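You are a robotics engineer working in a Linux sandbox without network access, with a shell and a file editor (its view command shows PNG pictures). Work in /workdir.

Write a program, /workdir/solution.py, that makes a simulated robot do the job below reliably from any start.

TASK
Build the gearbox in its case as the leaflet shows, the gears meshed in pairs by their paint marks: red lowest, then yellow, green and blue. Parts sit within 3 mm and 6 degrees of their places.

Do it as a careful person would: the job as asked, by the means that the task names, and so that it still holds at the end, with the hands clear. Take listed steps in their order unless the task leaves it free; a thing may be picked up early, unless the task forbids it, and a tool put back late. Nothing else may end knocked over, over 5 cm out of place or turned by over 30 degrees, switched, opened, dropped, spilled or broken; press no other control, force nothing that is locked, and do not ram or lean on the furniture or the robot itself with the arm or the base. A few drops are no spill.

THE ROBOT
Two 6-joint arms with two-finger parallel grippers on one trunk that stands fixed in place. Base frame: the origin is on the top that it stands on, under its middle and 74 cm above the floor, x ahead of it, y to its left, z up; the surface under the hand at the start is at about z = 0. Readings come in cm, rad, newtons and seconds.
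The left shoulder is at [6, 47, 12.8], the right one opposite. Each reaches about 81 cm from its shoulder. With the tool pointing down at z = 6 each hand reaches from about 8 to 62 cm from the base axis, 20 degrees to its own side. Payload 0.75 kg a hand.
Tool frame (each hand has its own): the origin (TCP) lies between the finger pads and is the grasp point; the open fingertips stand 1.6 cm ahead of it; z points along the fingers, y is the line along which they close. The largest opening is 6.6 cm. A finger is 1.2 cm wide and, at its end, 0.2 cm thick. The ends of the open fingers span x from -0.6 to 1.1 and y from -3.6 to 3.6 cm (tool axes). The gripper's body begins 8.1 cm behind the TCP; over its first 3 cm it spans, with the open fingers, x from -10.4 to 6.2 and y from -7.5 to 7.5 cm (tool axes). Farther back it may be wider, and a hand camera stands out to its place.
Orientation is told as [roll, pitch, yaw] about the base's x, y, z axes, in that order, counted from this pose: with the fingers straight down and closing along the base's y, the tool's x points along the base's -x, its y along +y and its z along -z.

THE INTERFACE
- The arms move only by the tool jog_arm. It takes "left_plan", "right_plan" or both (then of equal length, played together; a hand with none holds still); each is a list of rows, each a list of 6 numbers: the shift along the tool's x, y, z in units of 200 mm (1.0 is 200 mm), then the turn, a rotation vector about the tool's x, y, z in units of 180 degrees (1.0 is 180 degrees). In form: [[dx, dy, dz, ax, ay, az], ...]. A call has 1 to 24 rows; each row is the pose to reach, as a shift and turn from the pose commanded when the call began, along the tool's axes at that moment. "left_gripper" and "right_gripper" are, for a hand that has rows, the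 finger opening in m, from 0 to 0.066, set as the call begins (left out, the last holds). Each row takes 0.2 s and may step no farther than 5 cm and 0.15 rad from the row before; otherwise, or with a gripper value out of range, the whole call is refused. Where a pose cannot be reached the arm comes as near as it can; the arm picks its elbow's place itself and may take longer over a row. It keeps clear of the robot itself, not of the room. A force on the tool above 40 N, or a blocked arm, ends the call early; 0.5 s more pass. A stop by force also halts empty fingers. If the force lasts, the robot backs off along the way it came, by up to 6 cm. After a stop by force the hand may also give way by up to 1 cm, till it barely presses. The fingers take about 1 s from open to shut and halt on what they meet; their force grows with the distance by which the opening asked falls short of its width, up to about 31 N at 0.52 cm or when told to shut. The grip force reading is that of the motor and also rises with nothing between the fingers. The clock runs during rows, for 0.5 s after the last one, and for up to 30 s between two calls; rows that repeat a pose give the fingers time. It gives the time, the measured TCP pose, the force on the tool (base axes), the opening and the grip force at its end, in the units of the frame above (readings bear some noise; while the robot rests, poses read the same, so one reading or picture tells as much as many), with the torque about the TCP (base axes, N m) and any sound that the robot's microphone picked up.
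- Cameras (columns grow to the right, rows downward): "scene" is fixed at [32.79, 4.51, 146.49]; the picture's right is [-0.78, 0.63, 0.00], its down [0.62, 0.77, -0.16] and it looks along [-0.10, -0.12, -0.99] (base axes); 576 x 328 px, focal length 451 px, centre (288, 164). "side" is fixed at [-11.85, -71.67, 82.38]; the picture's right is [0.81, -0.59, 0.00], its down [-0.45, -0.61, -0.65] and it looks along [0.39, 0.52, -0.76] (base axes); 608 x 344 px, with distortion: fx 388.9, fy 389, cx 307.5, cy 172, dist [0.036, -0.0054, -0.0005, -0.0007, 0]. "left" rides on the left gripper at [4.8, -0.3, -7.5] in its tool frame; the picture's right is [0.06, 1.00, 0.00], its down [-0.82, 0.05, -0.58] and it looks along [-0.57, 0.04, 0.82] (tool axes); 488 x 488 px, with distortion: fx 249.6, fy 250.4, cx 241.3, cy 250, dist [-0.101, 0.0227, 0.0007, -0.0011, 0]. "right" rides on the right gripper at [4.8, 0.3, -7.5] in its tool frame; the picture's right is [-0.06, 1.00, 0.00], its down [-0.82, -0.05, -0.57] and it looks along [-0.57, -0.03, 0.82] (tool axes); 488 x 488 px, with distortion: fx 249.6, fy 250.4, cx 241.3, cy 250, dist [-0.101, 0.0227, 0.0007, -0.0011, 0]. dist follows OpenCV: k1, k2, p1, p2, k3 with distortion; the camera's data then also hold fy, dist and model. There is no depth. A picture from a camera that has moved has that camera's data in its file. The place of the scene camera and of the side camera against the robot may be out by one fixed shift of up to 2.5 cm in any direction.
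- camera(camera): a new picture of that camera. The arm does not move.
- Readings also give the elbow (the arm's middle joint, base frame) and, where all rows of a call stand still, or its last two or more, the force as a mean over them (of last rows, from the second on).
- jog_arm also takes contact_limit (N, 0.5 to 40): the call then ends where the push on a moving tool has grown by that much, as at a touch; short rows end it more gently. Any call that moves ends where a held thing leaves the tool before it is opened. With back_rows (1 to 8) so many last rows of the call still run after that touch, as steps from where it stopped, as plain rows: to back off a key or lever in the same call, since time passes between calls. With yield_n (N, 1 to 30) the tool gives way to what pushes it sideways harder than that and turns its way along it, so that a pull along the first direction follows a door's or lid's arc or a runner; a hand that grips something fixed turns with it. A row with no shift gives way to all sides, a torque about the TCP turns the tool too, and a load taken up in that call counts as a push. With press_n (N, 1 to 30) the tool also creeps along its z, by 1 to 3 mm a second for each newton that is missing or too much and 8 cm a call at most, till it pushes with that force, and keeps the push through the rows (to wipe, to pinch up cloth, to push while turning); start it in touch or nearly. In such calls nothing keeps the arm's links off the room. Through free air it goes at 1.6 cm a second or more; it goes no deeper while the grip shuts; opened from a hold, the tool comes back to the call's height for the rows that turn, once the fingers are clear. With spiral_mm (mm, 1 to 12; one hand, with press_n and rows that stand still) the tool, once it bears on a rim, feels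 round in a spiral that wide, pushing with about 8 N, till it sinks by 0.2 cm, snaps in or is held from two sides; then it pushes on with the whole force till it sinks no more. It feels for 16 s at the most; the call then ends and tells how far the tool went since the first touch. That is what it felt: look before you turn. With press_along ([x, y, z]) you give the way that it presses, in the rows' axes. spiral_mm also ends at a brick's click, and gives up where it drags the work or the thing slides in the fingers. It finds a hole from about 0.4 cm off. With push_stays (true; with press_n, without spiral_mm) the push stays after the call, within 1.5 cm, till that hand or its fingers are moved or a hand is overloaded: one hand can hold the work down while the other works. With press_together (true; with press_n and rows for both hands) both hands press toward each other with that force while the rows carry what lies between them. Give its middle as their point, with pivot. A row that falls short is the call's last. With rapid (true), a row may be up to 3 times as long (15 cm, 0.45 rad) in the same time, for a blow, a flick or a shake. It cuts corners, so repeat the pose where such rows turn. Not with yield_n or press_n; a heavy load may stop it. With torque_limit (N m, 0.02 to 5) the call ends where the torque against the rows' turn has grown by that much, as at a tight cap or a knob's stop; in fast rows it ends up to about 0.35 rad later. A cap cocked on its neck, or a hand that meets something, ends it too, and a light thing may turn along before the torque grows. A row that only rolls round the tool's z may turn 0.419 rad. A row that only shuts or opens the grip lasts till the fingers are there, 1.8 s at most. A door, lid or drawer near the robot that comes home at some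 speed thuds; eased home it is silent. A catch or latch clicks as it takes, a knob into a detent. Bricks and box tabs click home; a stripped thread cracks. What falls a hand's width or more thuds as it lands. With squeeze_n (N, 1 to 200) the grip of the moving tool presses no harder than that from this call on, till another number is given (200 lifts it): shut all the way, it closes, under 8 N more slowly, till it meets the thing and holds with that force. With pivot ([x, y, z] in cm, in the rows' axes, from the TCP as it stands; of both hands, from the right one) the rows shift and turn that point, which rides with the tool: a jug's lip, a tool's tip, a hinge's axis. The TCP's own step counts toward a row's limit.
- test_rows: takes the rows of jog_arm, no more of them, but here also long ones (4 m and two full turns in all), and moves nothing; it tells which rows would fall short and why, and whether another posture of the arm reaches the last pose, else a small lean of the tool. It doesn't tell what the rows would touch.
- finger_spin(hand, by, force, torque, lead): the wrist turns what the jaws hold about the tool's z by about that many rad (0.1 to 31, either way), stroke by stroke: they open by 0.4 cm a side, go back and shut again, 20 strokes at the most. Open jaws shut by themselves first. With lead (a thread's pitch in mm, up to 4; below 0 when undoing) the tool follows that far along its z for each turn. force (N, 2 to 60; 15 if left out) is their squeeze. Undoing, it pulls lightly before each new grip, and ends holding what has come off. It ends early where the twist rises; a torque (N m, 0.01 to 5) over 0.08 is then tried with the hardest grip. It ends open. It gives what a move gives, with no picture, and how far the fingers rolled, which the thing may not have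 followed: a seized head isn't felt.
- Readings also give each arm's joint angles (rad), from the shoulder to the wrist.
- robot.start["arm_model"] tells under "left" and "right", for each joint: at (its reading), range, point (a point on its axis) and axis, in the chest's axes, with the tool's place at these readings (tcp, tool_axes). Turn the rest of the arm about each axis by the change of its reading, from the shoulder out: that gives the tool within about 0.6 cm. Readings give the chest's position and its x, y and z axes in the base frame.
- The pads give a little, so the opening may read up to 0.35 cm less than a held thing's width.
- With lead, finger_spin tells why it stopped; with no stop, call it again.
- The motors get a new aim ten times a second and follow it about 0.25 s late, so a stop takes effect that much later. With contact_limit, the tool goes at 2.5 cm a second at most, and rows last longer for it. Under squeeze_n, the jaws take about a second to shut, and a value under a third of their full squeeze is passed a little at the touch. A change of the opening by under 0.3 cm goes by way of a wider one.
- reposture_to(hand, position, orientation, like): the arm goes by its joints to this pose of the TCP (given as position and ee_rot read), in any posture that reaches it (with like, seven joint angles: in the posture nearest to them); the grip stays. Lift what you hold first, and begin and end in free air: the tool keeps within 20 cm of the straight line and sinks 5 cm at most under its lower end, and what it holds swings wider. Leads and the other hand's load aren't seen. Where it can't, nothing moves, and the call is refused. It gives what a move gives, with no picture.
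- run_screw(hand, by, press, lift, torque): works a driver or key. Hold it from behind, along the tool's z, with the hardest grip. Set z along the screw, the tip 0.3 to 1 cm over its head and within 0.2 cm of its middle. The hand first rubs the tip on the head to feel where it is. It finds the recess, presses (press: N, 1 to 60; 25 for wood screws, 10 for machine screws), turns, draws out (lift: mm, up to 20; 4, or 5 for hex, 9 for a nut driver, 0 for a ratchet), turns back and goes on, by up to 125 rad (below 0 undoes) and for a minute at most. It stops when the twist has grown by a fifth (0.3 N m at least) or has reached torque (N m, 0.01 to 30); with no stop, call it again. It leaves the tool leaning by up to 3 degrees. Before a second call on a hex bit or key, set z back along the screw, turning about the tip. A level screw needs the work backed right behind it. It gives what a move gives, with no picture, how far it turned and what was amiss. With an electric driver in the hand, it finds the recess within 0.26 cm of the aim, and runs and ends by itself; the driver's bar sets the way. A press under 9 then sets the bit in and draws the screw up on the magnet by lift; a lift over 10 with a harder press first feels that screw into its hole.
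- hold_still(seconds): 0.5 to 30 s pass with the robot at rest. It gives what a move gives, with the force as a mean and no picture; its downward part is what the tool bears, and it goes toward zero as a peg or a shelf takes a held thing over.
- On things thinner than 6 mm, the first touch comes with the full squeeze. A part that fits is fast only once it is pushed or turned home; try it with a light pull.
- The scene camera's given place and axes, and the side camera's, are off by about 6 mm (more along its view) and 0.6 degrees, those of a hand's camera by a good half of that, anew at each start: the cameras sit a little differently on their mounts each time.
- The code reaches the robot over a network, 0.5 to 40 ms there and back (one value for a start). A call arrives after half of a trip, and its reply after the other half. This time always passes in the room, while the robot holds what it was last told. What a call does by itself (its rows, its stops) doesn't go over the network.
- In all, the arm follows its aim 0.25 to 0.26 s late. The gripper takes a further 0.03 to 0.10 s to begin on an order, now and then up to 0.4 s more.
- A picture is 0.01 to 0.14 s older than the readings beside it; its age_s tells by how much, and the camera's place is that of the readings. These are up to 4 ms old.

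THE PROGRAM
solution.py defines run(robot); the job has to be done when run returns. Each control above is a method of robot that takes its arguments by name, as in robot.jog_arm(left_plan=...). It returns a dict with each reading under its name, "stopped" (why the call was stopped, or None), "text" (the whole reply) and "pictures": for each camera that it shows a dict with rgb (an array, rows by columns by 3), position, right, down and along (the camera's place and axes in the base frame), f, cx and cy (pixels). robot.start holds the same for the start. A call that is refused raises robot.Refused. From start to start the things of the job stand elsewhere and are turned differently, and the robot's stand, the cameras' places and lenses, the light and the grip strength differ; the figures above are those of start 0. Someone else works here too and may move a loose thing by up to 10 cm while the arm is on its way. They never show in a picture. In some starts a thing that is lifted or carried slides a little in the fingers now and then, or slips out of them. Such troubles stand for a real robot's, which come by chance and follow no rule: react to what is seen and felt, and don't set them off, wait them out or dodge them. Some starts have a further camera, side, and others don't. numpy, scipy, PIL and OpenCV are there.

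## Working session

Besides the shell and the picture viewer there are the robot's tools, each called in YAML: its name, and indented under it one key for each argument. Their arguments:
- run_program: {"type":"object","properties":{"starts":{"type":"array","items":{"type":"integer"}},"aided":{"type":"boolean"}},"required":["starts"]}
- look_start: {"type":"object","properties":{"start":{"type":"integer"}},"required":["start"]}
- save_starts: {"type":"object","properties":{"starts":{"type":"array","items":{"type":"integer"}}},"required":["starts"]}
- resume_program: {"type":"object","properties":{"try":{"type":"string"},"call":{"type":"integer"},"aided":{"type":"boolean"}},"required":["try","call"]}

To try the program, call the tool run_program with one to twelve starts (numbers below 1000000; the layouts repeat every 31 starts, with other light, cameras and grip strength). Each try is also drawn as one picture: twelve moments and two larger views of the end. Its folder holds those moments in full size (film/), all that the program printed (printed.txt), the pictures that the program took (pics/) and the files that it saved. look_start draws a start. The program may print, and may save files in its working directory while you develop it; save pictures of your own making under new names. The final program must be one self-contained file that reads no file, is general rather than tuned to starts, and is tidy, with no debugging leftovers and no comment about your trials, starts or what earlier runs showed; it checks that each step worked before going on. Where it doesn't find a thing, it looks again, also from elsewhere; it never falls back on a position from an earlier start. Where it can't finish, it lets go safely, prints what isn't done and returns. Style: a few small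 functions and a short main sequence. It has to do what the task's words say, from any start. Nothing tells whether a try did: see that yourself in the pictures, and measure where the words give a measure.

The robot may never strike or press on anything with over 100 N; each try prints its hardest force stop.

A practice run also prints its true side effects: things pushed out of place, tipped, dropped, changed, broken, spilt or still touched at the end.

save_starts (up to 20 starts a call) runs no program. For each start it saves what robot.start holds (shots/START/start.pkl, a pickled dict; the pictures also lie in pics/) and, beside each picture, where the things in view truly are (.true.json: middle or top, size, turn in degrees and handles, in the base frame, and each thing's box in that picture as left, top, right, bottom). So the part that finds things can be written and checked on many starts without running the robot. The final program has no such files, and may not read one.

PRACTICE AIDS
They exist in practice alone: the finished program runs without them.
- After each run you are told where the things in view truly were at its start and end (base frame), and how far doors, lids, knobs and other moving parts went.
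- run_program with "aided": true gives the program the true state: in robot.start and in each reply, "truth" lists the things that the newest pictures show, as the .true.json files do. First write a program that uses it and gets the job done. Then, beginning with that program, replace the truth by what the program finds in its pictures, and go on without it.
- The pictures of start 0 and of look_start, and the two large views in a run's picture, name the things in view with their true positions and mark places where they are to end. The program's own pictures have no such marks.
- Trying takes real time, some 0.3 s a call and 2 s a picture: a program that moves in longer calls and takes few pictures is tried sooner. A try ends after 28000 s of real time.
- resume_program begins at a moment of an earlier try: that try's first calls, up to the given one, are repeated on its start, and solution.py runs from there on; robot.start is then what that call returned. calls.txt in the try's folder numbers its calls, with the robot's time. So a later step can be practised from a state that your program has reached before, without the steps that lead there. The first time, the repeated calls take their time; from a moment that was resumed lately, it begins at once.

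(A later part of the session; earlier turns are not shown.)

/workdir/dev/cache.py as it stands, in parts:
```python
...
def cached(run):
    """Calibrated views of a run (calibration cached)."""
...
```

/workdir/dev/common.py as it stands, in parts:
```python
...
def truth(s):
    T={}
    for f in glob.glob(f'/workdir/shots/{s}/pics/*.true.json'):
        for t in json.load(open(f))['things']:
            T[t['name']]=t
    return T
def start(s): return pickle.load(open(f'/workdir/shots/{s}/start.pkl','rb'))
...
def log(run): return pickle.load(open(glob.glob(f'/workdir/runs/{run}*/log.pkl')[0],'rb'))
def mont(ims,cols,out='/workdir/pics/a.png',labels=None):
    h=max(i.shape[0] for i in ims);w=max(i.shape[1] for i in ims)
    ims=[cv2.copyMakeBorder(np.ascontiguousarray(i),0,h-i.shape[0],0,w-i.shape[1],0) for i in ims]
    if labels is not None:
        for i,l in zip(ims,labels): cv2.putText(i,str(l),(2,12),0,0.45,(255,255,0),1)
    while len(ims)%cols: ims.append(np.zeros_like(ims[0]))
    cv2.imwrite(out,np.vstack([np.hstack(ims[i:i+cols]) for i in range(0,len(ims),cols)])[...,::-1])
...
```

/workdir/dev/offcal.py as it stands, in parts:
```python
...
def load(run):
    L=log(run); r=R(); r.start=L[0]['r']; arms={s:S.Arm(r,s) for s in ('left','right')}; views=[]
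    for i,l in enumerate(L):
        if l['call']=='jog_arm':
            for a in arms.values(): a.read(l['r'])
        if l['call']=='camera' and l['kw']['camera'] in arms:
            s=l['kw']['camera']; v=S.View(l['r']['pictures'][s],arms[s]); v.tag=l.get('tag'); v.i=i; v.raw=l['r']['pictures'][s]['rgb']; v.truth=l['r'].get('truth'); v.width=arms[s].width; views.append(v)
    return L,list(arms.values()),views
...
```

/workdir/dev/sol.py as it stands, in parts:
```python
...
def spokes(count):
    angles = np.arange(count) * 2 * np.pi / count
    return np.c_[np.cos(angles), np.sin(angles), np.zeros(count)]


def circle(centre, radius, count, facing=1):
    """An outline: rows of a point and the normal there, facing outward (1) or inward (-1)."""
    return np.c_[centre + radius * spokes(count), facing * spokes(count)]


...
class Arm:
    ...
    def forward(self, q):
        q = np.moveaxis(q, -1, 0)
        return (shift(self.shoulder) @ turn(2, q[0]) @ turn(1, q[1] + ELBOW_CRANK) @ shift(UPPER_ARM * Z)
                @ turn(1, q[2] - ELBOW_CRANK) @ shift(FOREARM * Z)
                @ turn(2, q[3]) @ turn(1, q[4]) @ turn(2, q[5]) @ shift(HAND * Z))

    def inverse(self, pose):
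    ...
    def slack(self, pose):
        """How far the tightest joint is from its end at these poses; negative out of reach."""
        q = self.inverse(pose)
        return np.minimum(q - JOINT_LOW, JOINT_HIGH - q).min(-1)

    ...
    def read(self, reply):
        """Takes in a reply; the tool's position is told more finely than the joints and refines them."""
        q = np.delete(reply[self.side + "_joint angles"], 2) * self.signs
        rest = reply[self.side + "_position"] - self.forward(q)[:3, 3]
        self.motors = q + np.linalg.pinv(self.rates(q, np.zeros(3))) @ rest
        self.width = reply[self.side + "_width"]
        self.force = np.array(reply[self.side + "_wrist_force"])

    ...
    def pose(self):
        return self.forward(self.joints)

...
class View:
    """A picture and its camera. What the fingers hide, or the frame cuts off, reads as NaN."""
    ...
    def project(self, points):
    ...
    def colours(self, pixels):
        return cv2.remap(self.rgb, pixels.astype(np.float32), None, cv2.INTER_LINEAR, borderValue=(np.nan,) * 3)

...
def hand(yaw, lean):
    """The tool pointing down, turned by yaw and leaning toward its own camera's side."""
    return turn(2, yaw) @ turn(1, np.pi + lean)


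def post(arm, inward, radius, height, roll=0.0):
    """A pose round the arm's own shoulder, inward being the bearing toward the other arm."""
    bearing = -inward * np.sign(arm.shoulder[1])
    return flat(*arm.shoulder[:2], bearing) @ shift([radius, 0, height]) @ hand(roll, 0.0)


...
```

```bash
cd /workdir/dev; cat x4.py x5.py wrap.py build.sh fake.py
```

```text
def run(robot):
    arms, case0 = setup(robot)
    for arm in arms: park(arm, fixtures(arms) + [column([0, 0], 200, 14.5)])
    robot.camera(camera='scene')
    jobs = [('small ball bearing', 0, INPUT_AXIS, 0.95, BOSS_TOP, POCKET_FLOOR), ('large ball bearing', 1, OUTPUT_AXIS, 0.95, BOSS_TOP, POCKET_FLOOR),
            ('input shaft', 0, INPUT_AXIS, 10.7, 5.2, 1), ('output shaft', 1, OUTPUT_AXIS, 9.5, 5.2, 1),
            ('red marked input gear', 0, INPUT_AXIS, 0.8, None, 5.2), ('red marked output gear', 1, OUTPUT_AXIS, 0.8, None, 5.2)]
    for name, k, axis, gz, entry, seat in jobs:
        arm = arms[k]; t = ROBOT.truth(name); obst = true_obstacles(arms, case0, [name]); radius = t['size'][0] / 2
        P = flat(*np.add(t['centre'][:2], [(0.05, 0.28), (0.22, 0.29)][k]), z=t['foot_top_z'][0]); opening = min(2 * radius + 1.4, 6.6)
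        if entry is None: entry = ROBOT.truth(['input shaft', 'output shaft'][k])['foot_top_z'][1]
        G = lambda P: shift(P[:3, 3] + gz * Z) @ hand(heading(P[:3, 3] - arm.shoulder), 0.12 if norm((P0[:3, 3] - arm.shoulder)[:2]) < 19 else 0.0) @ shift(-PINCH)
        P0 = P
        arm.grip(opening, 1)
        travel(arm, shift(5 * Z) @ G(P), obst)
        if name in RINGS:
            v = arm.look(); robot.tag(tag='before', part=name)
            P, n, e = ring_pose(v, name, P, (0, 1)); print('seen', P[:3, 3], n, e)
        arm.line(shift(0.9 * Z) @ G(P), 1.5); approach(arm, G(P), PINCH, 0.15); tell('down', name, arm)
        arm.grip(0, 1); held = inv(arm.pose) @ P; held[1, 3] = 0; print('held0', held[:3, 3], arm.width)
        arm.line(shift(4 * Z) @ arm.pose, 1.0)
        Q = case0 @ flat(*axis, z=entry)
        travel(arm, shift(2 * Z) @ G(Q), obst, apply(held, radius * spokes(8)))
        v = arm.look(); robot.tag(tag='over', part=name)
        if name in RINGS:
            p, n, e = ring_pose(v, name, v.tool @ held, (0, 1, 2, 3, 4)); held = inv(v.tool) @ p; print('held', held[:3, 3], np.degrees(held[:2, 2]), n, e)
        point = held[:3, 3]; F = G(Q); F = shift(Q[:3, 3] - apply(F, point)) @ F
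        def show(w):
            t = ROBOT.truth(name); print(f'  [{robot.n}]', w, 'rel', (apply(arm.pose, point) - Q[:3, 3]) @ F[:3, :3], 'lag', (arm.forward(arm.aim) - arm.forward(arm.motors))[:3, 3], 'F', arm.force, 'true', t['centre'], t['tilt'], t['yaw'], t['foot_top_z'])
        approach(arm, shift(0.3 * Z) @ F, point, 0.07); show('hover')
        nudge(arm, [-0.2 * i * Z for i in range(1, 6)]); show('touch')
        for w in range(12):
            z = arm.pose[2, 3]
            wiggle(arm, 0.35, 0.3 if w < 1 else 1.0, n=16 if w < 1 else 8); show('wiggle')
            if z - arm.pose[2, 3] < 0.15: break
        arm.send([arm.motors + arm.sag] * 2); show('relaxed')
        arm.grip(arm.width + 0.7, 1); show('opened')
        arm.line(shift((max(entry + 3 - arm.pose[2, 3], 0) + 4) * Z) @ arm.pose, 1.5); arm.look(); robot.tag(tag='after', part=name); show('left')
        for s in ('input shaft', 'output shaft'): print('     ', ROBOT.truth(s))
        park(arm, true_obstacles(arms, case0))

def run(robot):
    arms, case = resumed(robot, '011_start21', 131); arm = arms[1]
    name, mate = 'red marked output gear', 'red marked input gear'
    def show(w):
        t, m = ROBOT.truth(name), ROBOT.truth(mate); print(f'  [{robot.n}]', w, apply(arm.pose, [0.14, 0.09, 1.79]), round(np.degrees(heading(arm.pose[:, 0])), 1), 'F', arm.force, 'true', t['centre'], t['tilt'], t['yaw'], 'mate', m['centre'], m['tilt'], m['yaw'])
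    c = apply(arm.pose, [0.14, 0.09, 1.79]); base = arm.forward(arm.aim + arm.offsets)
    aim = lambda a, dz: arm.inverse(shift(c + dz * Z) @ turn(2, a) @ shift(-c) @ base) - arm.offsets
    pitch = 2 * np.pi / 28; show('start')
    for k in range(12):
        a = k * pitch / 10
        arm.send([aim(a - pitch / 10, 0.8)] * 3 + [aim(a, 0.8)] * 2); show(f'up {k}')
        arm.send([aim(a, -d) for d in (0, 0.4, 0.8, 1.2, 1.4)]); show(f'tap {k}')
    for rep in range(2):
        arm.send([aim(a, 0.8)] * 3 + [aim(a + pitch * 0.4, 0.8)] * 2); a += 0.4 * pitch
        arm.send([aim(a, -d) for d in (0, 0.4, 0.8, 1.0)]); show('down')
        for k in range(5):
            arm.send([aim(a - pitch * j / 8, -1.0) for j in (1, 2, 3)]); a -= pitch * 3 / 8; show('turn')


class Logged:
    def __init__(s, robot):
        s.robot, s.start, s.Refused, s.log, s.n = robot, robot.start, robot.Refused, [dict(call='start', r=robot.start)], 0
    def __getattr__(s, name):
        def call(**kw):
            r = getattr(s.robot, name)(**kw); s.n += 1
            s.log.append(dict(call=name, kw=kw, r=r))
            if name != 'camera': s.last = r
            return r
        return call
    def tag(s, **kw): s.log[-1].update(kw)
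    def truth(s, name):
        for l in s.log[::-1]:
            for t in l['r'].get('truth', []):
                if t['name'] == name: return t
_run = run
def run(robot):
    import pickle
    global ROBOT
    np.set_printoptions(precision=2, suppress=True, linewidth=200)
    ROBOT = Logged(robot)
    import contextlib
    try:
        with open('out.txt', 'w') as f, contextlib.redirect_stdout(f): _run(ROBOT)
    finally: pickle.dump(ROBOT.log, open('log.pkl', 'wb'))
#!/bin/bash
# build.sh [experiment.py]: library (+ experiment) + logging wrapper -> solution.py; library alone -> dev/sol.py
cd /workdir/dev; cat src/*.py > sol.py; cat sol.py $@ wrap.py > ../solution.py; python3 -c "import ast;ast.parse(open('/workdir/solution.py').read())"
"""Dry run: an ideal arm that replays a start's pictures, to catch code errors before a try."""
from common import *; import kin
from scipy.spatial.transform import Rotation as Rot
class Fake:
    class Refused(Exception): pass
    def __init__(s,n):
        s.start=start(n); s.start['truth']=list(truth(n).values()); s.r=dict(s.start); s.t=0
        s.T={k:kin.pose(s.r[k+'_position'],kin.rpy(*s.r[k+'_ee_rot'])) for k in ('left','right')}
    def jog_arm(s,**kw):
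        for k in s.T:
            if k+'_plan' in kw:
                rows=np.array(kw[k+'_plan'])*[20,20,20,np.pi,np.pi,np.pi]; Ts=[np.eye(4)]+[kin.pose(r[:3],Rot.from_rotvec(r[3:]).as_matrix()) for r in rows]
                for a,b in zip(Ts,Ts[1:]):
                    D=np.linalg.inv(a)@b
                    if np.linalg.norm(D[:3,3])>5 or Rot.from_matrix(D[:3,:3]).magnitude()>0.15: raise s.Refused('long row')
                T=s.T[k]=s.T[k]@Ts[-1]; q=kin.ik(T,k); s.t+=0.5+0.2*len(rows)
                s.r[k+'_position']=T[:3,3]; s.r[k+'_joint angles']=np.insert(q*([-1,1,1,-1,1,-1] if k=='left' else 1),2,0)
                if k+'_gripper' in kw: s.r[k+'_width']=kw[k+'_gripper']*100
        s.r['clock']=s.t
        return dict(s.r,pictures={})
    def camera(s,camera): return dict(pictures={camera:s.start['pictures'][camera]})
```

```bash
cd /workdir/dev; cat common.py cache.py offcal.py tagged.py calls.py x_cal.py; ls ../runs; ls ../shots/0 ../shots/0/pics; python3 -c "
import json;d=json.load(open('/workdir/shots/0/pics/000_scene.true.json'));print(json.dumps(d)[:3000])"
```

```text
import json,glob,pickle,numpy as np
def truth(s):
    T={}
    for f in glob.glob(f'/workdir/shots/{s}/pics/*.true.json'):
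        for t in json.load(open(f))['things']:
            T[t['name']]=t
    return T
def start(s): return pickle.load(open(f'/workdir/shots/{s}/start.pkl','rb'))
import cv2
np.set_printoptions(precision=3,suppress=True,linewidth=200)
def proj(p,X):
    d=np.asarray(X,float)-p['position']; z=d@p['along']; x=(d@p['right'])/z; y=(d@p['down'])/z
    k=p.get('dist',np.zeros(5)); r=x*x+y*y; g=1+k[0]*r+k[1]*r*r
    x,y=x*g+2*k[2]*x*y+k[3]*(r+2*x*x),y*g+k[2]*(r+2*y*y)+2*k[3]*x*y
    return np.stack([p['cx']+p['f']*x,p['cy']+p.get('fy',p['f'])*y],-1)
def log(run): return pickle.load(open(glob.glob(f'/workdir/runs/{run}*/log.pkl')[0],'rb'))
def mont(ims,cols,out='/workdir/pics/a.png',labels=None):
    h=max(i.shape[0] for i in ims);w=max(i.shape[1] for i in ims)
    ims=[cv2.copyMakeBorder(np.ascontiguousarray(i),0,h-i.shape[0],0,w-i.shape[1],0) for i in ims]
    if labels is not None:
        for i,l in zip(ims,labels): cv2.putText(i,str(l),(2,12),0,0.45,(255,255,0),1)
    while len(ims)%cols: ims.append(np.zeros_like(ims[0]))
    cv2.imwrite(out,np.vstack([np.hstack(ims[i:i+cols]) for i in range(0,len(ims),cols)])[...,::-1])
def crop(im,u,half,sc):
    M=np.array([[sc,0,-(u[0]-half)*sc],[0,sc,-(u[1]-half)*sc]],float)
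    return cv2.warpAffine(im,M,(int(2*half*sc),)*2,flags=cv2.INTER_CUBIC)
def plot(panels,out='/workdir/pics/a.png',W=1500,H=190):
    ims=[]
    for name,ys in panels:
        im=np.full((H,W,3),255,np.uint8); lo=min(np.nanmin(y) for y in ys); hi=max(np.nanmax(y) for y in ys)+1e-9; n=max(len(y) for y in ys)
        fy=lambda v:int(H-8-(v-lo)/(hi-lo)*(H-16)); fx=lambda k:int(45+k*(W-55)/n)
        st=10**np.floor(np.log10((hi-lo)/3)); st*= 1 if (hi-lo)/st<9 else 2 if (hi-lo)/st<18 else 5
        for v in np.arange(np.ceil(lo/st)*st,hi,st): cv2.line(im,(40,fy(v)),(W,fy(v)),(220,220,220)); cv2.putText(im,f'{v:.3g}',(0,fy(v)+4),0,0.4,(0,0,0))
        for k in range(0,n,10): cv2.line(im,(fx(k),0),(fx(k),H),(220,220,220)); cv2.putText(im,str(k),(fx(k),H-2),0,0.3,(0,0,0))
        for y,c in zip(ys,[(200,0,0),(0,120,255),(0,160,0),(160,0,160)]):
            p=np.array([(fx(k),fy(v)) for k,v in enumerate(y) if np.isfinite(v)]); cv2.polylines(im,[p],False,c)
            for u in p: cv2.circle(im,tuple(map(int,u)),2,c,-1)
        cv2.putText(im,name,(50,14),0,0.5,(0,0,0)); cv2.line(im,(0,0),(W,0),(0,0,0)); ims.append(im)
    cv2.imwrite(out,np.vstack(ims))
from offcal import *; import os
def cached(run):
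    """Calibrated views of a run (calibration cached)."""
    f=f'/tmp/w/cal_{run}.pkl'
    if not os.path.exists(f):
        L,arms,views,case,ms=cal(run); pickle.dump(([(a.offsets,a.mount_error) for a in arms],case),open(f,'wb'))
    L,arms,views=load(run); c,case=pickle.load(open(f,'rb'))
    for a,(o,m) in zip(arms,c): a.offsets,a.mount_error=o,m
    for v in views: v.locate()
    T={t['name']:t for v in views[::-1] for t in v.truth or []}
    return L,arms,views,case,T
"""Offline recomputation of the calibration from a run's logged case views."""
from common import *; import sol as S, sys
class R: pass
def load(run):
    L=log(run); r=R(); r.start=L[0]['r']; arms={s:S.Arm(r,s) for s in ('left','right')}; views=[]
    for i,l in enumerate(L):
        if l['call']=='jog_arm':
            for a in arms.values(): a.read(l['r'])
        if l['call']=='camera' and l['kw']['camera'] in arms:
            s=l['kw']['camera']; v=S.View(l['r']['pictures'][s],arms[s]); v.tag=l.get('tag'); v.i=i; v.raw=l['r']['pictures'][s]['rgb']; v.truth=l['r'].get('truth'); v.width=arms[s].width; views.append(v)
    return L,list(arms.values()),views
def cal(run):
    L,arms,views=load(run)
    scene=S.View([l for l in L if l['call']=='camera' and l['kw']['camera']=='scene'][0]['r']['pictures']['scene'])
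    rough=S.search_outline(scene,S.polygon(S.RIM,S.RIM_TOP,0.3),[35,0],40,0.3,np.arange(-np.pi,np.pi,0.08))[1]
    case=None; si=[]
    for v in views:
        if v.tag!='case': continue
        v.locate(); m=S.apply(rough if case is None else case,[1,0,S.RIM_TOP])
        pose,pts,holes=S.match_bolt_holes(S.dark_holes(v,m,18),case)
        if len(pts)>=(7 if case is None else 5):
            si.append(S.Sighting(v,pts,v.project(holes))); case,=S.adjust(arms,[(pose if case is None else case,si)],5)
    for reach in (3,1.5):
        ms=[S.Match(s.view,case,np.vstack([S.RIM_OUTLINE,S.BOSS_OUTLINE]),reach,S.GREY,8) for s in si]
        case,=S.adjust(arms,[(case,ms)],0.4)
    for v in views: v.locate()
    return L,arms,views,case,ms
if __name__=='__main__':
    out={}
    for n in (21,3,24,28):
        L,arms,views,case,ms=cal(f'007_start{n}')
        out[tuple(np.round(L[0]['r']['left_position'],1).tolist())]=dict(case=case.tolist(),arms=[(a.offsets.tolist(),a.mount_error.tolist()) for a in arms])
    open('x_cal.py','w').write('\nCAL = '+repr(out)+'\n')
from common import *; import sys
L=log(sys.argv[1]); tags=sys.argv[2].split(','); a,b=(int(sys.argv[3]),int(sys.argv[4])) if len(sys.argv)>4 else (0,9999)
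ims=[];lab=[]
for i,l in enumerate(L):
    if l['call']=='camera' and (l.get('tag') in tags or tags==['all']) and a<=i<=b:
        p=list(l['r']['pictures'].values())[0]; ims.append(p['rgb'][:400,44:444]); lab.append(f"{i} {l.get('tag')} {l.get('part','')}")
mont(ims[:20],5,labels=lab)
from common import *; import sys
L=log(sys.argv[1])
for i in range(int(sys.argv[2]),min(int(sys.argv[3])+1,len(L))):
    l=L[i]; r=l['r']
    if l['call']=='camera': print(i,'camera',l['kw'],l.get('tag')); continue
    kw=dict(l['kw']); s='left' if 'left_plan' in kw else 'right'; p=np.array(kw.pop(s+'_plan',[[0]*6]))
    print(i,r['clock'],s,len(p),p[-1,:3]*20,kw,'->',np.array(r[s+'_position']),'F',r[s+'_wrist_force'],'w',r[s+'_width'],[x[:150] for x in r['text'].split('\n') if not x.startswith(('left_','right_','chest','clock','left joints','right joints','stops so'))])

CAL = {(31.4, 16.2, 23.2): {'case': [[0.9999714837034511, -0.007551938818521723, 0.0, 27.194414414730076], [0.0075519388185217124, 0.999971483703451, 0.0, 0.2833871631147933], [0.0, 0.0, 1.0, 0.0], [0.0, 0.0, 0.0, 1.0]], 'arms': [([-0.019717077437981668, 0.004368228252260615, -0.0010738231211582993, 0.06484160888294092, -0.0009466798532648694, 0.0031853112758051297], [0.21732673842435601, 0.15647015661640842, 0.0018894606833346724, -0.008202572868960574, 0.005330187273119211, 0.0022037037345142723]), ([-0.013534405670404388, -0.004570890280126193, -0.0010526253765581006, 0.04747457718922712, -0.013784982890070246, -0.1031493257705962], [-0.10862336642995073, -0.2720558804871829, -0.07170737300110613, 0.0037381757588974235, -0.003767785146661232, -0.002435923494021238])]}, (30.6, 17.8, 29.7): {'case': [[0.999936403860174, 0.011277776163039946, 0.0, 42.50176741531363], [-0.011277776163039948, 0.9999364038601738, 0.0, 9.823775243247212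], [0.0, 0.0, 1.0, 0.0], [0.0, 0.0, 0.0, 1.0]], 'arms': [([-0.018580292447752958, 0.00610797479898121, -0.008726257929477219, 0.03756008090952897, -0.03135881810806228, 0.008322093235860414], [-0.12414505944966388, 0.49964989001730387, -0.22573403019644206, -0.0018321073324545456, 0.0027937153446814197, 0.002510028650848246]), ([0.013447413109761984, 0.0008373742279499117, -0.0058996677056955, -0.04327425543336004, -0.017375721654570808, 0.010646804772969738], [0.13467214282320963, 0.09504947709827409, 0.3545733048630248, 0.0016406915533800992, -0.0012106498809260093, -0.0011948378002249675])]}, (26.4, 11.7, 28.6): {'case': [[0.9999987946804956, -0.0015526227989168884, 0.0, 42.39054641311842], [0.0015526227989168897, 0.9999987946804959, 0.0, 0.37577357183907795], [0.0, 0.0, 1.0, 0.0], [0.0, 0.0, 0.0, 1.0]], 'arms': [([0.02818510522923332, -0.006497254825991853, 0.010654057779555897, -0.04646172705920767, -0.006297433062186361, -0.0007933394466064384], [0.3532004540517987, 0.07625426613081493, 0.4299336110586094, -0.0012132125208360097, 0.0015293750883768934, 0.0004015140356641377]), ([0.009794743053346185, 0.0041496540010844025, -0.005554162140581036, -0.004793916151539502, -0.031683545194852086, 0.017587047857979574], [-0.09730376969810509, 0.46054196846281575, -0.9010493788817747, 0.0017857991264646862, -0.0010312041846480622, -0.00012218622911298115])]}, (28.8, 1.0, 23.0): {'case': [[0.9999770012751718, 0.006782102971425637, 0.0, 32.02444260702363], [-0.0067821029714256326, 0.9999770012751718, 0.0, -14.803858165313812], [0.0, 0.0, 1.0, 0.0], [0.0, 0.0, 0.0, 1.0]], 'arms': [([0.00115060278633089, 0.002172872393724029, 0.006610156440811395, 0.013856621315545168, 0.005029983153080493, -0.02725108195632322], [0.07616733513781536, -0.03548617161637267, 0.2066306205681236,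 -0.002064498130408976, -0.002542683554135165, -0.0024100935155093265]), ([0.005596905351763271, -0.0030836160635232704, 0.0008009848894621558, 8.18463540080211e-05, -0.015471455820562153, -0.042599694247929], [0.11105030825537858, -0.45672361040870013, -0.693452642867537, -0.007283437977512328, 0.0029965230431799636, 0.0010095377402686626])]}}
003_start5
004_start0
005_start21
006_start5
007_start21
007_start24
007_start28
007_start3
008_start21
009_start21
010_start21
011_start21
012_start21
../shots/0:
pics
start.pkl

../shots/0/pics:
000_left.json
000_left.png
000_left.true.json
000_right.json
000_right.png
000_right.true.json
000_scene.json
000_scene.png
000_scene.true.json
000_side.json
000_side.png
000_side.true.json
{"time_s": 0.0, "things": [{"name": "small ball bearing", "centre": [20.1, 4.8, 0.6], "size": [3.5, 3.5, 1.1], "yaw": 76.0, "tilt": 0, "foot_top_z": [0.0, 1.1], "box": [312, 213, 323, 223]}, {"name": "input shaft", "centre": [40.7, 5.2, 7.0], "size": [1.5, 1.5, 13.2], "yaw": -89.0, "tilt": 0, "foot_top_z": [0.4, 13.6]}, {"name": "red marked input gear", "centre": [19.2, -3.1, 0.9], "size": [3.5, 3.5, 1.7], "yaw": -32.0, "tilt": 0, "foot_top_z": [0.0, 1.7], "box": [299, 192, 310, 203]}, {"name": "yellow marked input gear", "centre": [18.2, 16.2, 0.9], "size": [4.1, 4.1, 1.7], "yaw": -136.0, "tilt": 0, "foot_top_z": [0.0, 1.7], "box": [339, 237, 352, 246]}, {"name": "green marked input gear", "centre": [25.7, 21.5, 0.9], "size": [4.7, 4.7, 1.7], "yaw": 75.0, "tilt": 0, "foot_top_z": [0.0, 1.7], "box": [330, 264, 345, 279]}, {"name": "blue marked input gear", "centre": [7.8, 21.5, 0.9], "size": [5.3, 5.3, 1.7], "yaw": -61.0, "tilt": 0, "foot_top_z": [0.0, 1.7], "box": [373, 227, 390, 244]}, {"name": "small shaft washer", "centre": [26.4, 32.8, 1.5], "size":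 [2.7, 2.7, 0.2], "yaw": -92.0, "tilt": 0, "foot_top_z": [1.4, 1.6], "box": [355, 298, 364, 307]}, {"name": "large ball bearing", "centre": [20.3, -54.0, 0.6], "size": [4.0, 4.0, 1.1], "yaw": 87.0, "tilt": 0, "foot_top_z": [0.0, 1.1]}, {"name": "output shaft", "centre": [33.0, -28.9, 6.4], "size": [1.7, 1.7, 12.0], "yaw": -89.0, "tilt": 0, "foot_top_z": [0.4, 12.4], "box": [214, 154, 224, 164]}, {"name": "red marked output gear", "centre": [16.0, -34.8, 0.9], "size": [5.9, 5.9, 1.7], "yaw": 20.0, "tilt": 0, "foot_top_z": [0.0, 1.7], "box": [243, 109, 261, 126]}, {"name": "yellow marked output gear", "centre": [28.4, -39.9, 0.9], "size": [5.3, 5.3, 1.7], "yaw": 45.0, "tilt": 0, "foot_top_z": [0.0, 1.7], "box": [206, 122, 221, 136]}, {"name": "green marked output gear", "centre": [14.1, -23.5, 0.9], "size": [4.7, 4.7, 1.7], "yaw": 168.0, "tilt": 0, "foot_top_z": [0.0, 1.7], "box": [270, 132, 285, 147]}, {"name": "blue marked output gear", "centre": [24.2, -21.2, 0.9], "size": [4.1, 4.1, 1.7], "yaw": 103.0, "tilt": 0, "foot_top_z": [0.0, 1.7], "box": [251, 157, 264, 170]}, {"name": "large shaft washer", "centre": [42.3, -52.6, 1.5], "size": [2.9, 2.9, 0.2], "yaw": -99.0, "tilt": 0, "foot_top_z": [1.4, 1.6], "box": [151, 120, 160, 128]}, {"name": "selector drum", "centre": [32.7, 9.6, 5.1], "size": [3.8, 3.8, 10.2], "yaw": 167.0, "tilt": 0, "foot_top_z": [0.0, 10.2], "box": [291, 251, 303, 263]}, {"name": "bearing plate", "centre": [46.3, -38.0, 0.5], "size": [7.7, 8.7, 0.9], "yaw": 122.0, "tilt": 0, "foot_top_z": [0.0, 0.9], "box": [169, 152, 182, 181]}]}
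```

View /workdir/start0/pics/000_side.png

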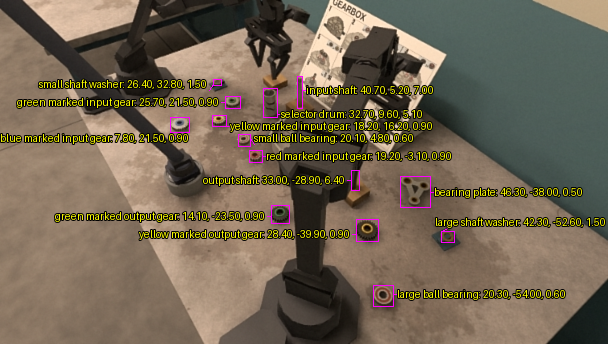

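```bash
mkdir -p /tmp/w; cd /workdir/dev; python3 - <<'E'
from common import *
L=log('007_start21')
ims=[list(l['r']['pictures'].values())[0]['rgb'] for l in L if l.get('tag')=='survey']
mont(ims[:8],4,'/workdir/pics/a.png'); mont(ims[8:],4,'/workdir/pics/b.png')
for i,l in enumerate(L):
    if l['call']=='camera': print(i,l.get('tag'),[x['r'].get('clock') for x in L[i-1:i]],end='; ')
E
```

```text
3 None [6.3]; 5 case [10.9]; 7 case [13.8]; 9 case [16.5]; 11 case [19.1]; 13 case [24.6]; 15 case [27.7]; 17 case [30.4]; 19 case [33.2]; 23 case [45.7]; 25 case [48.3]; 27 case [51.4]; 29 case [54.2]; 31 case [59.8]; 33 case [63.1]; 35 case [65.8]; 37 case [68.8]; 40 survey [76.0]; 42 survey [78.0]; 44 survey [82.7]; 46 survey [84.5]; 48 survey [86.9]; 50 survey [88.8]; 52 survey [90.8]; 54 survey [92.7]; 57 survey [96.8]; 59 survey [100.4]; 61 survey [103.2]; 63 survey [106.5]; 65 survey [108.9]; 67 survey [110.8]; 69 survey [112.8]; 71 survey [114.8]; 
```

View /workdir/pics/a.png

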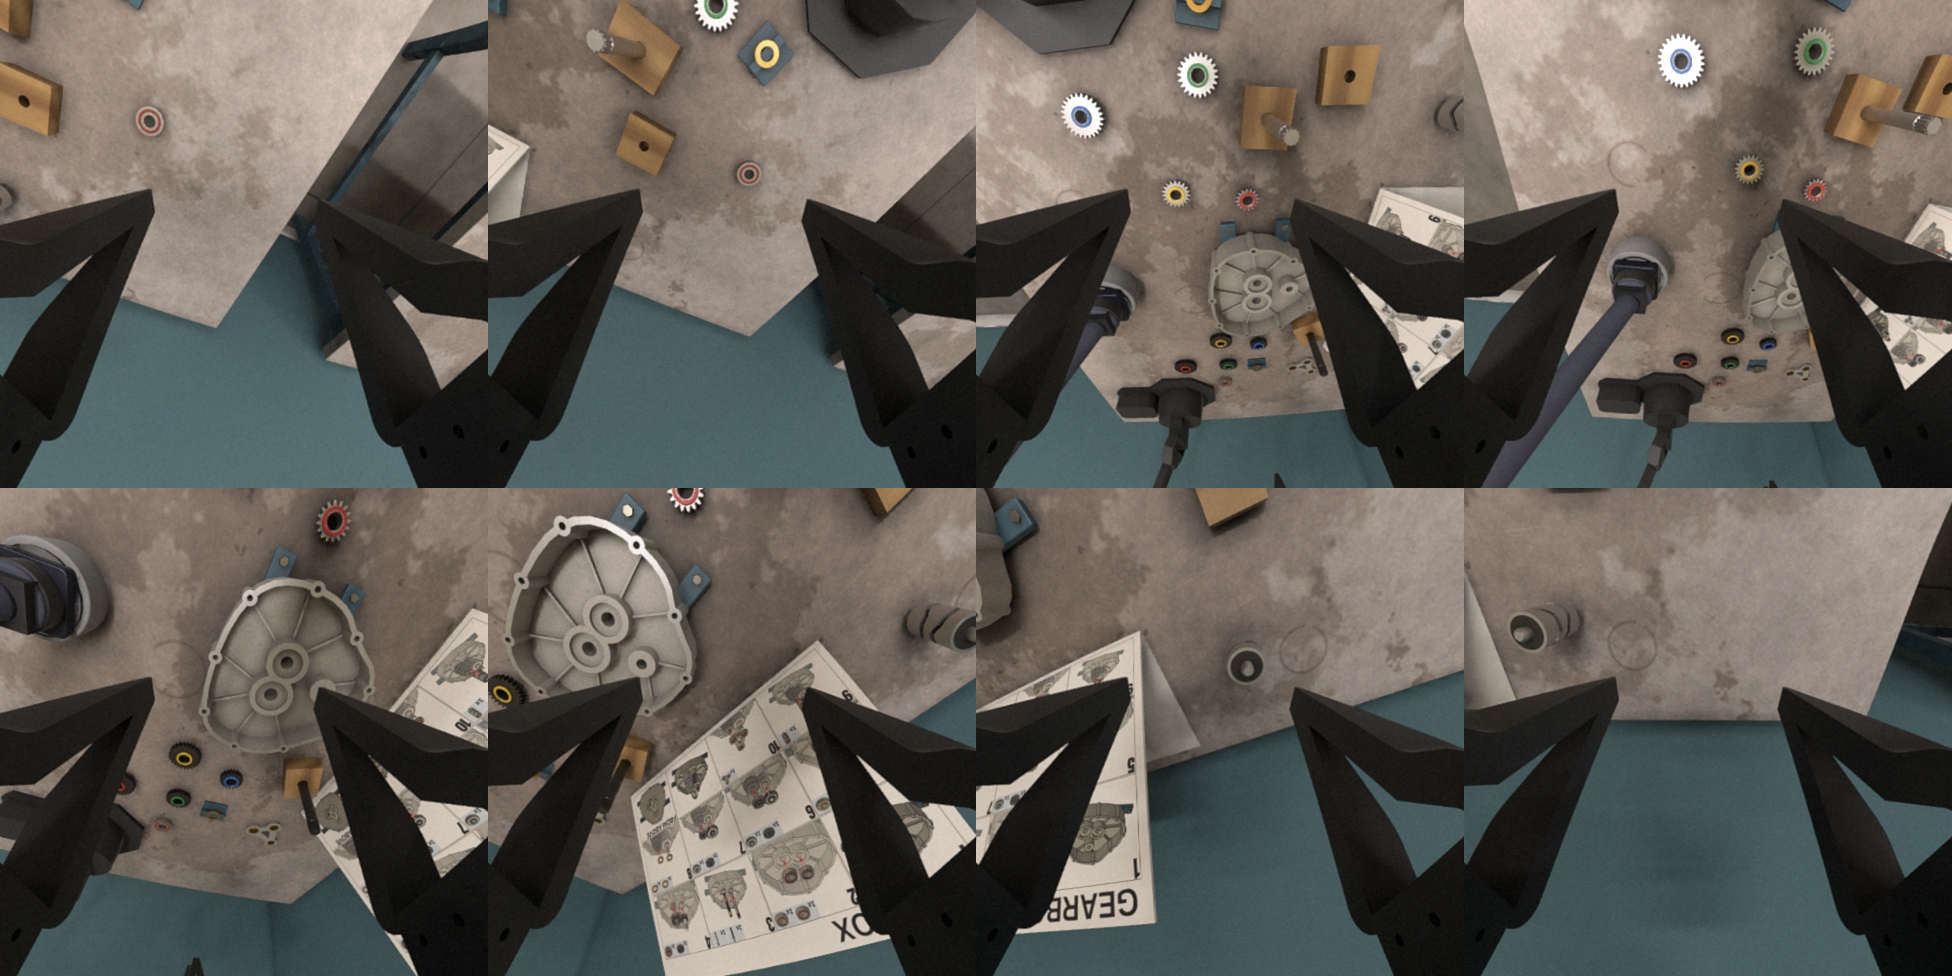

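View /workdir/pics/b.png

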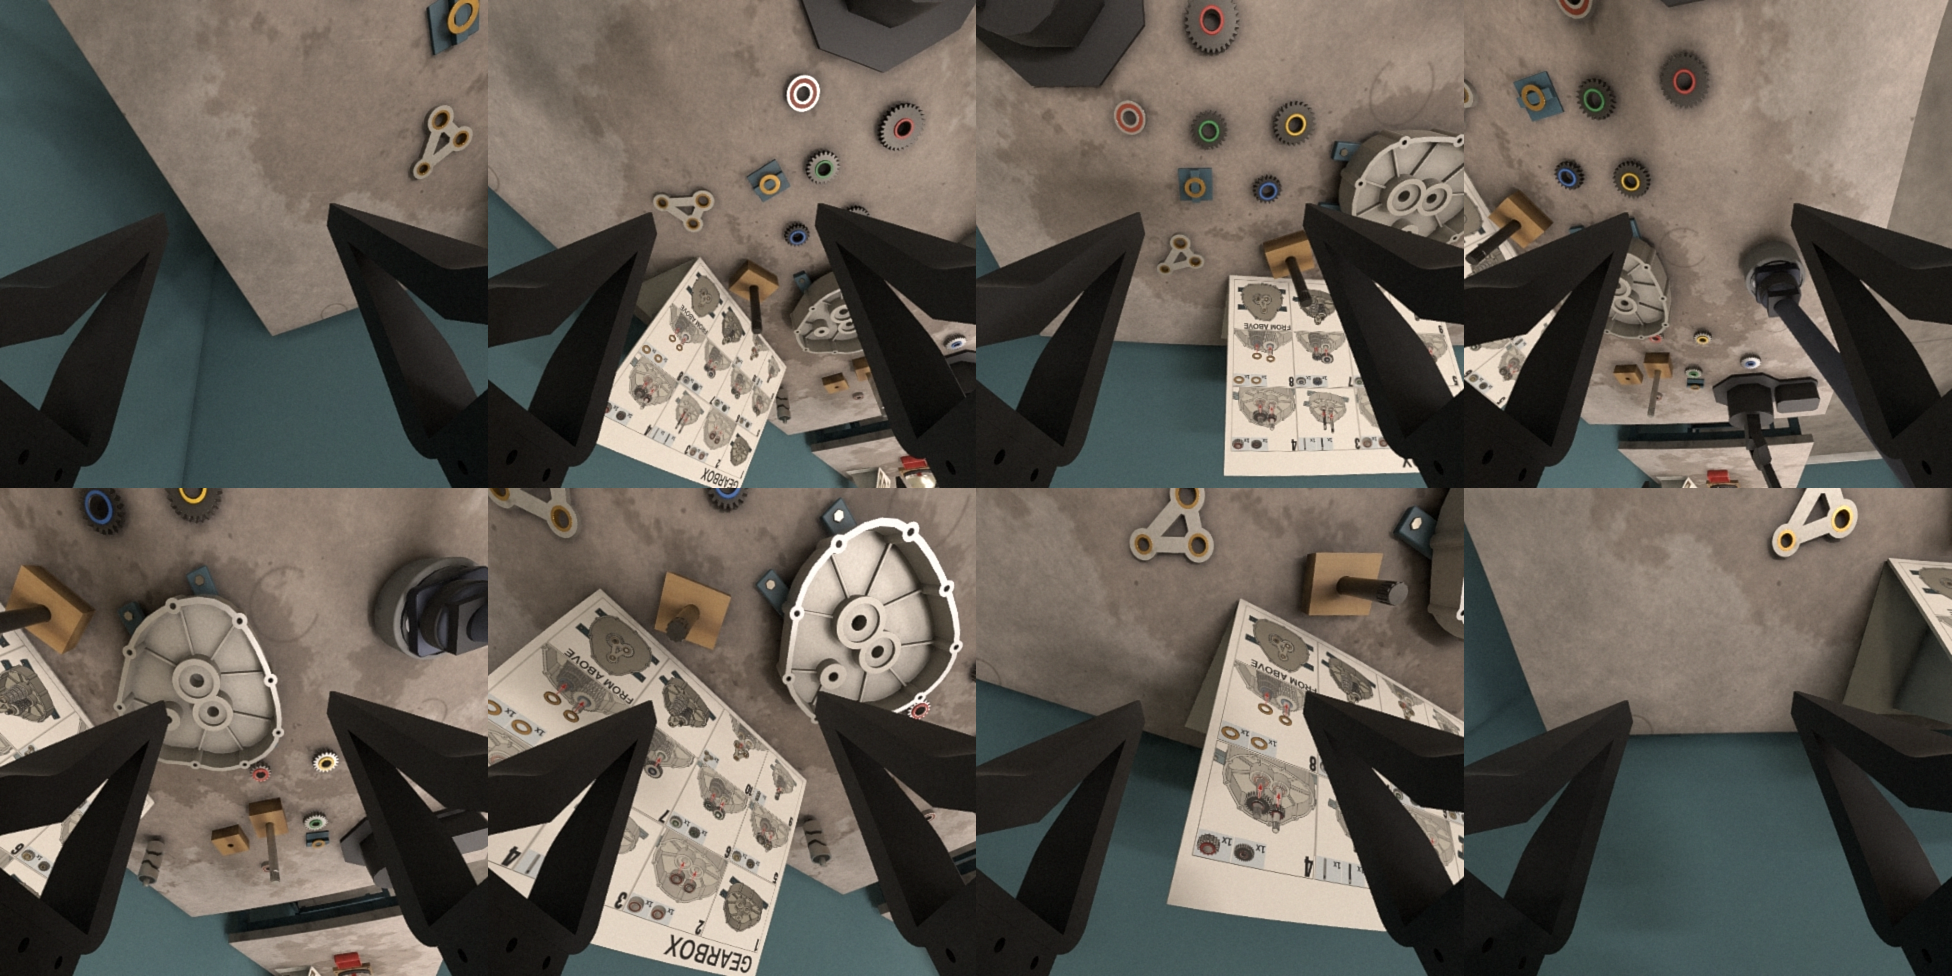

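```bash
cd /workdir/dev; cat src/*.py > sol.py; cat > cover.py <<'E'
from cache import *
L,arms,views,case,T=cached('007_start21')
def counts(P,vs):
    n=np.zeros(len(P))
    for v in vs:
        pts=P[:,None]+2.2*S.spokes(8)
        ok=np.isfinite(v.colours(v.project(pts))[...,0]).all(1)
        d=v.pose[:3,3]-P
        n+=ok&(np.hypot(d[:,0],d[:,1])<0.8*d[:,2])
    return n
def virtual(posts):
    out=[]
    for a in arms:
        pic=dict(L[0]['r']['pictures'][a.side]); a.width=6.6
        for p in posts:
            g=S.post(a,*p)
            if a.slack(g)<0.02: print('unreachable',p,a.slack(g))
            c=a.forward(a.inverse(g)-a.offsets)@a.mount
            pic.update(position=c[:3,3],right=c[:3,0],down=c[:3,1],along=c[:3,2]); out.append(S.View(pic,a))
    return out
def draw(vs,z):
    g=np.stack(np.meshgrid(np.arange(80,-10,-0.75),np.arange(65,-65,-0.75),[z],indexing='ij'),-1)[:,:,0]
    n=counts(g.reshape(-1,3),vs).reshape(g.shape[:2])
    im=cv2.resize(np.array([[0,0,0],[90,60,60],[130,130,130],[190,190,190],[255,255,255]],np.uint8)[np.minimum(n,4).astype(int)],None,fx=4,fy=4,interpolation=0)
    for s in range(31):
        for t in truth(s).values():
            tall=t['size'][2]>5
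            if z<3 or tall: cv2.circle(im,(int((65-t['centre'][1])/0.75*4),int((80-t['centre'][0])/0.75*4)),2,(255,0,0) if tall else (0,120,255),-1)
    return im
old=[v for v in views if v.tag=='survey']
new=virtual([(1.5,21,29,0),(0.8,19,29,0),(0.1,19,29,0),(-0.4,26,29,0),(0.1,35,29,0),(0.6,35,29,0),(1.1,35,29,0),(1.45,33,29,0),(1.25,45,26,0),(0.85,47,25,0),(0.45,47,25,0),(0.05,47,25,0)])
mont([draw(old,1.5),draw(old,9),draw(new,1.5),draw(new,9)],2)
E
python3 cover.py
```

```text
(no output)
```

View /workdir/pics/a.png

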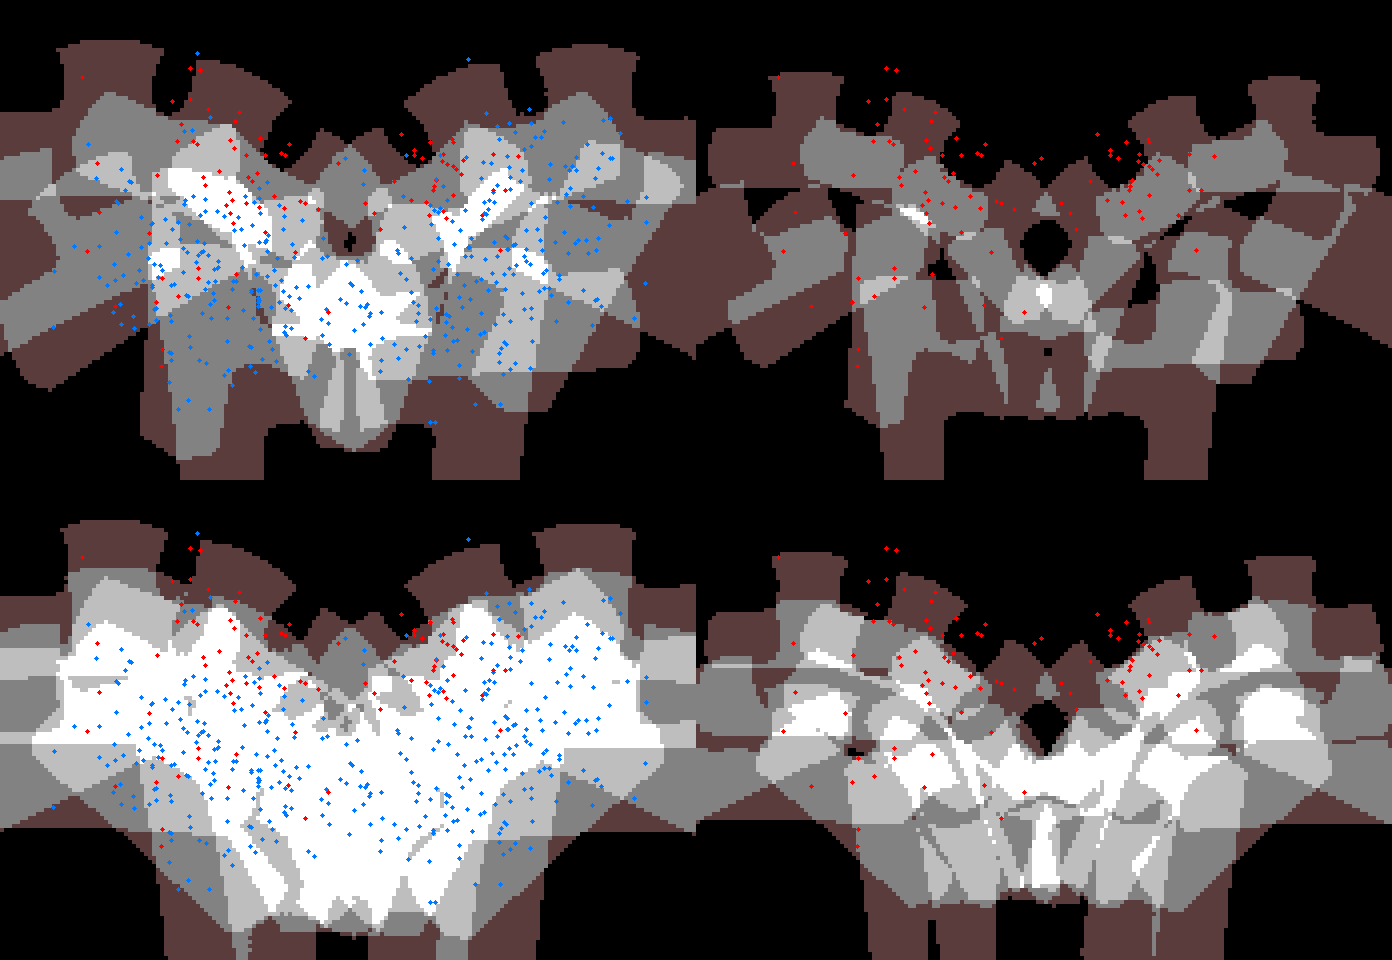

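```bash
cd /workdir/dev; python3 - <<'E'
import re
s=open('src/60_plan.py').read()
s=s.replace("def post(arm, inward, radius, height, roll=0.0):","def post(arm, inward, radius, height, lean=0.0):").replace("hand(roll, 0.0)","hand(0.0, lean)")
open('src/60_plan.py','w').write(s)
s=open('cover.py').read()
s=s[:s.index('old=')]+'''
posts=[(b,20,29,0) for b in (-0.3,0.3,0.9,1.5)]+[(b,38,29,0) for b in (1.35,1.0,0.65,0.3,-0.05)]+[(b,51,29,-0.25) for b in (0,0.3,0.55,0.8,1.1)]
new=virtual(posts)
print([round(float(arms[0].slack(S.post(arms[0],*p))),2) for p in posts])
mont([draw(new,1.5),draw(new,9)],2)
'''
open('cover.py','w').write(s.replace('0.8*d','0.9*d'))
E
cat src/*.py > sol.py; python3 cover.py
python3 - <<'E'
import sys; sys.path.insert(0,'/workdir/dev')
from common import *
ims=[];lab=[]
for s in range(0,40,2):
    ims.append(cv2.resize(start(s)['pictures']['left' if s%4 else 'right']['rgb'][:330],None,fx=0.7,fy=0.7,interpolation=cv2.INTER_AREA)); lab.append(s)
mont(ims,5,'/workdir/pics/b.png',lab)
E
```

```text
[0.31, 0.31, 0.31, 0.31, 0.32, 0.32, 0.32, 0.32, 0.32, 0.21, 0.21, 0.21, 0.21, 0.21]
```

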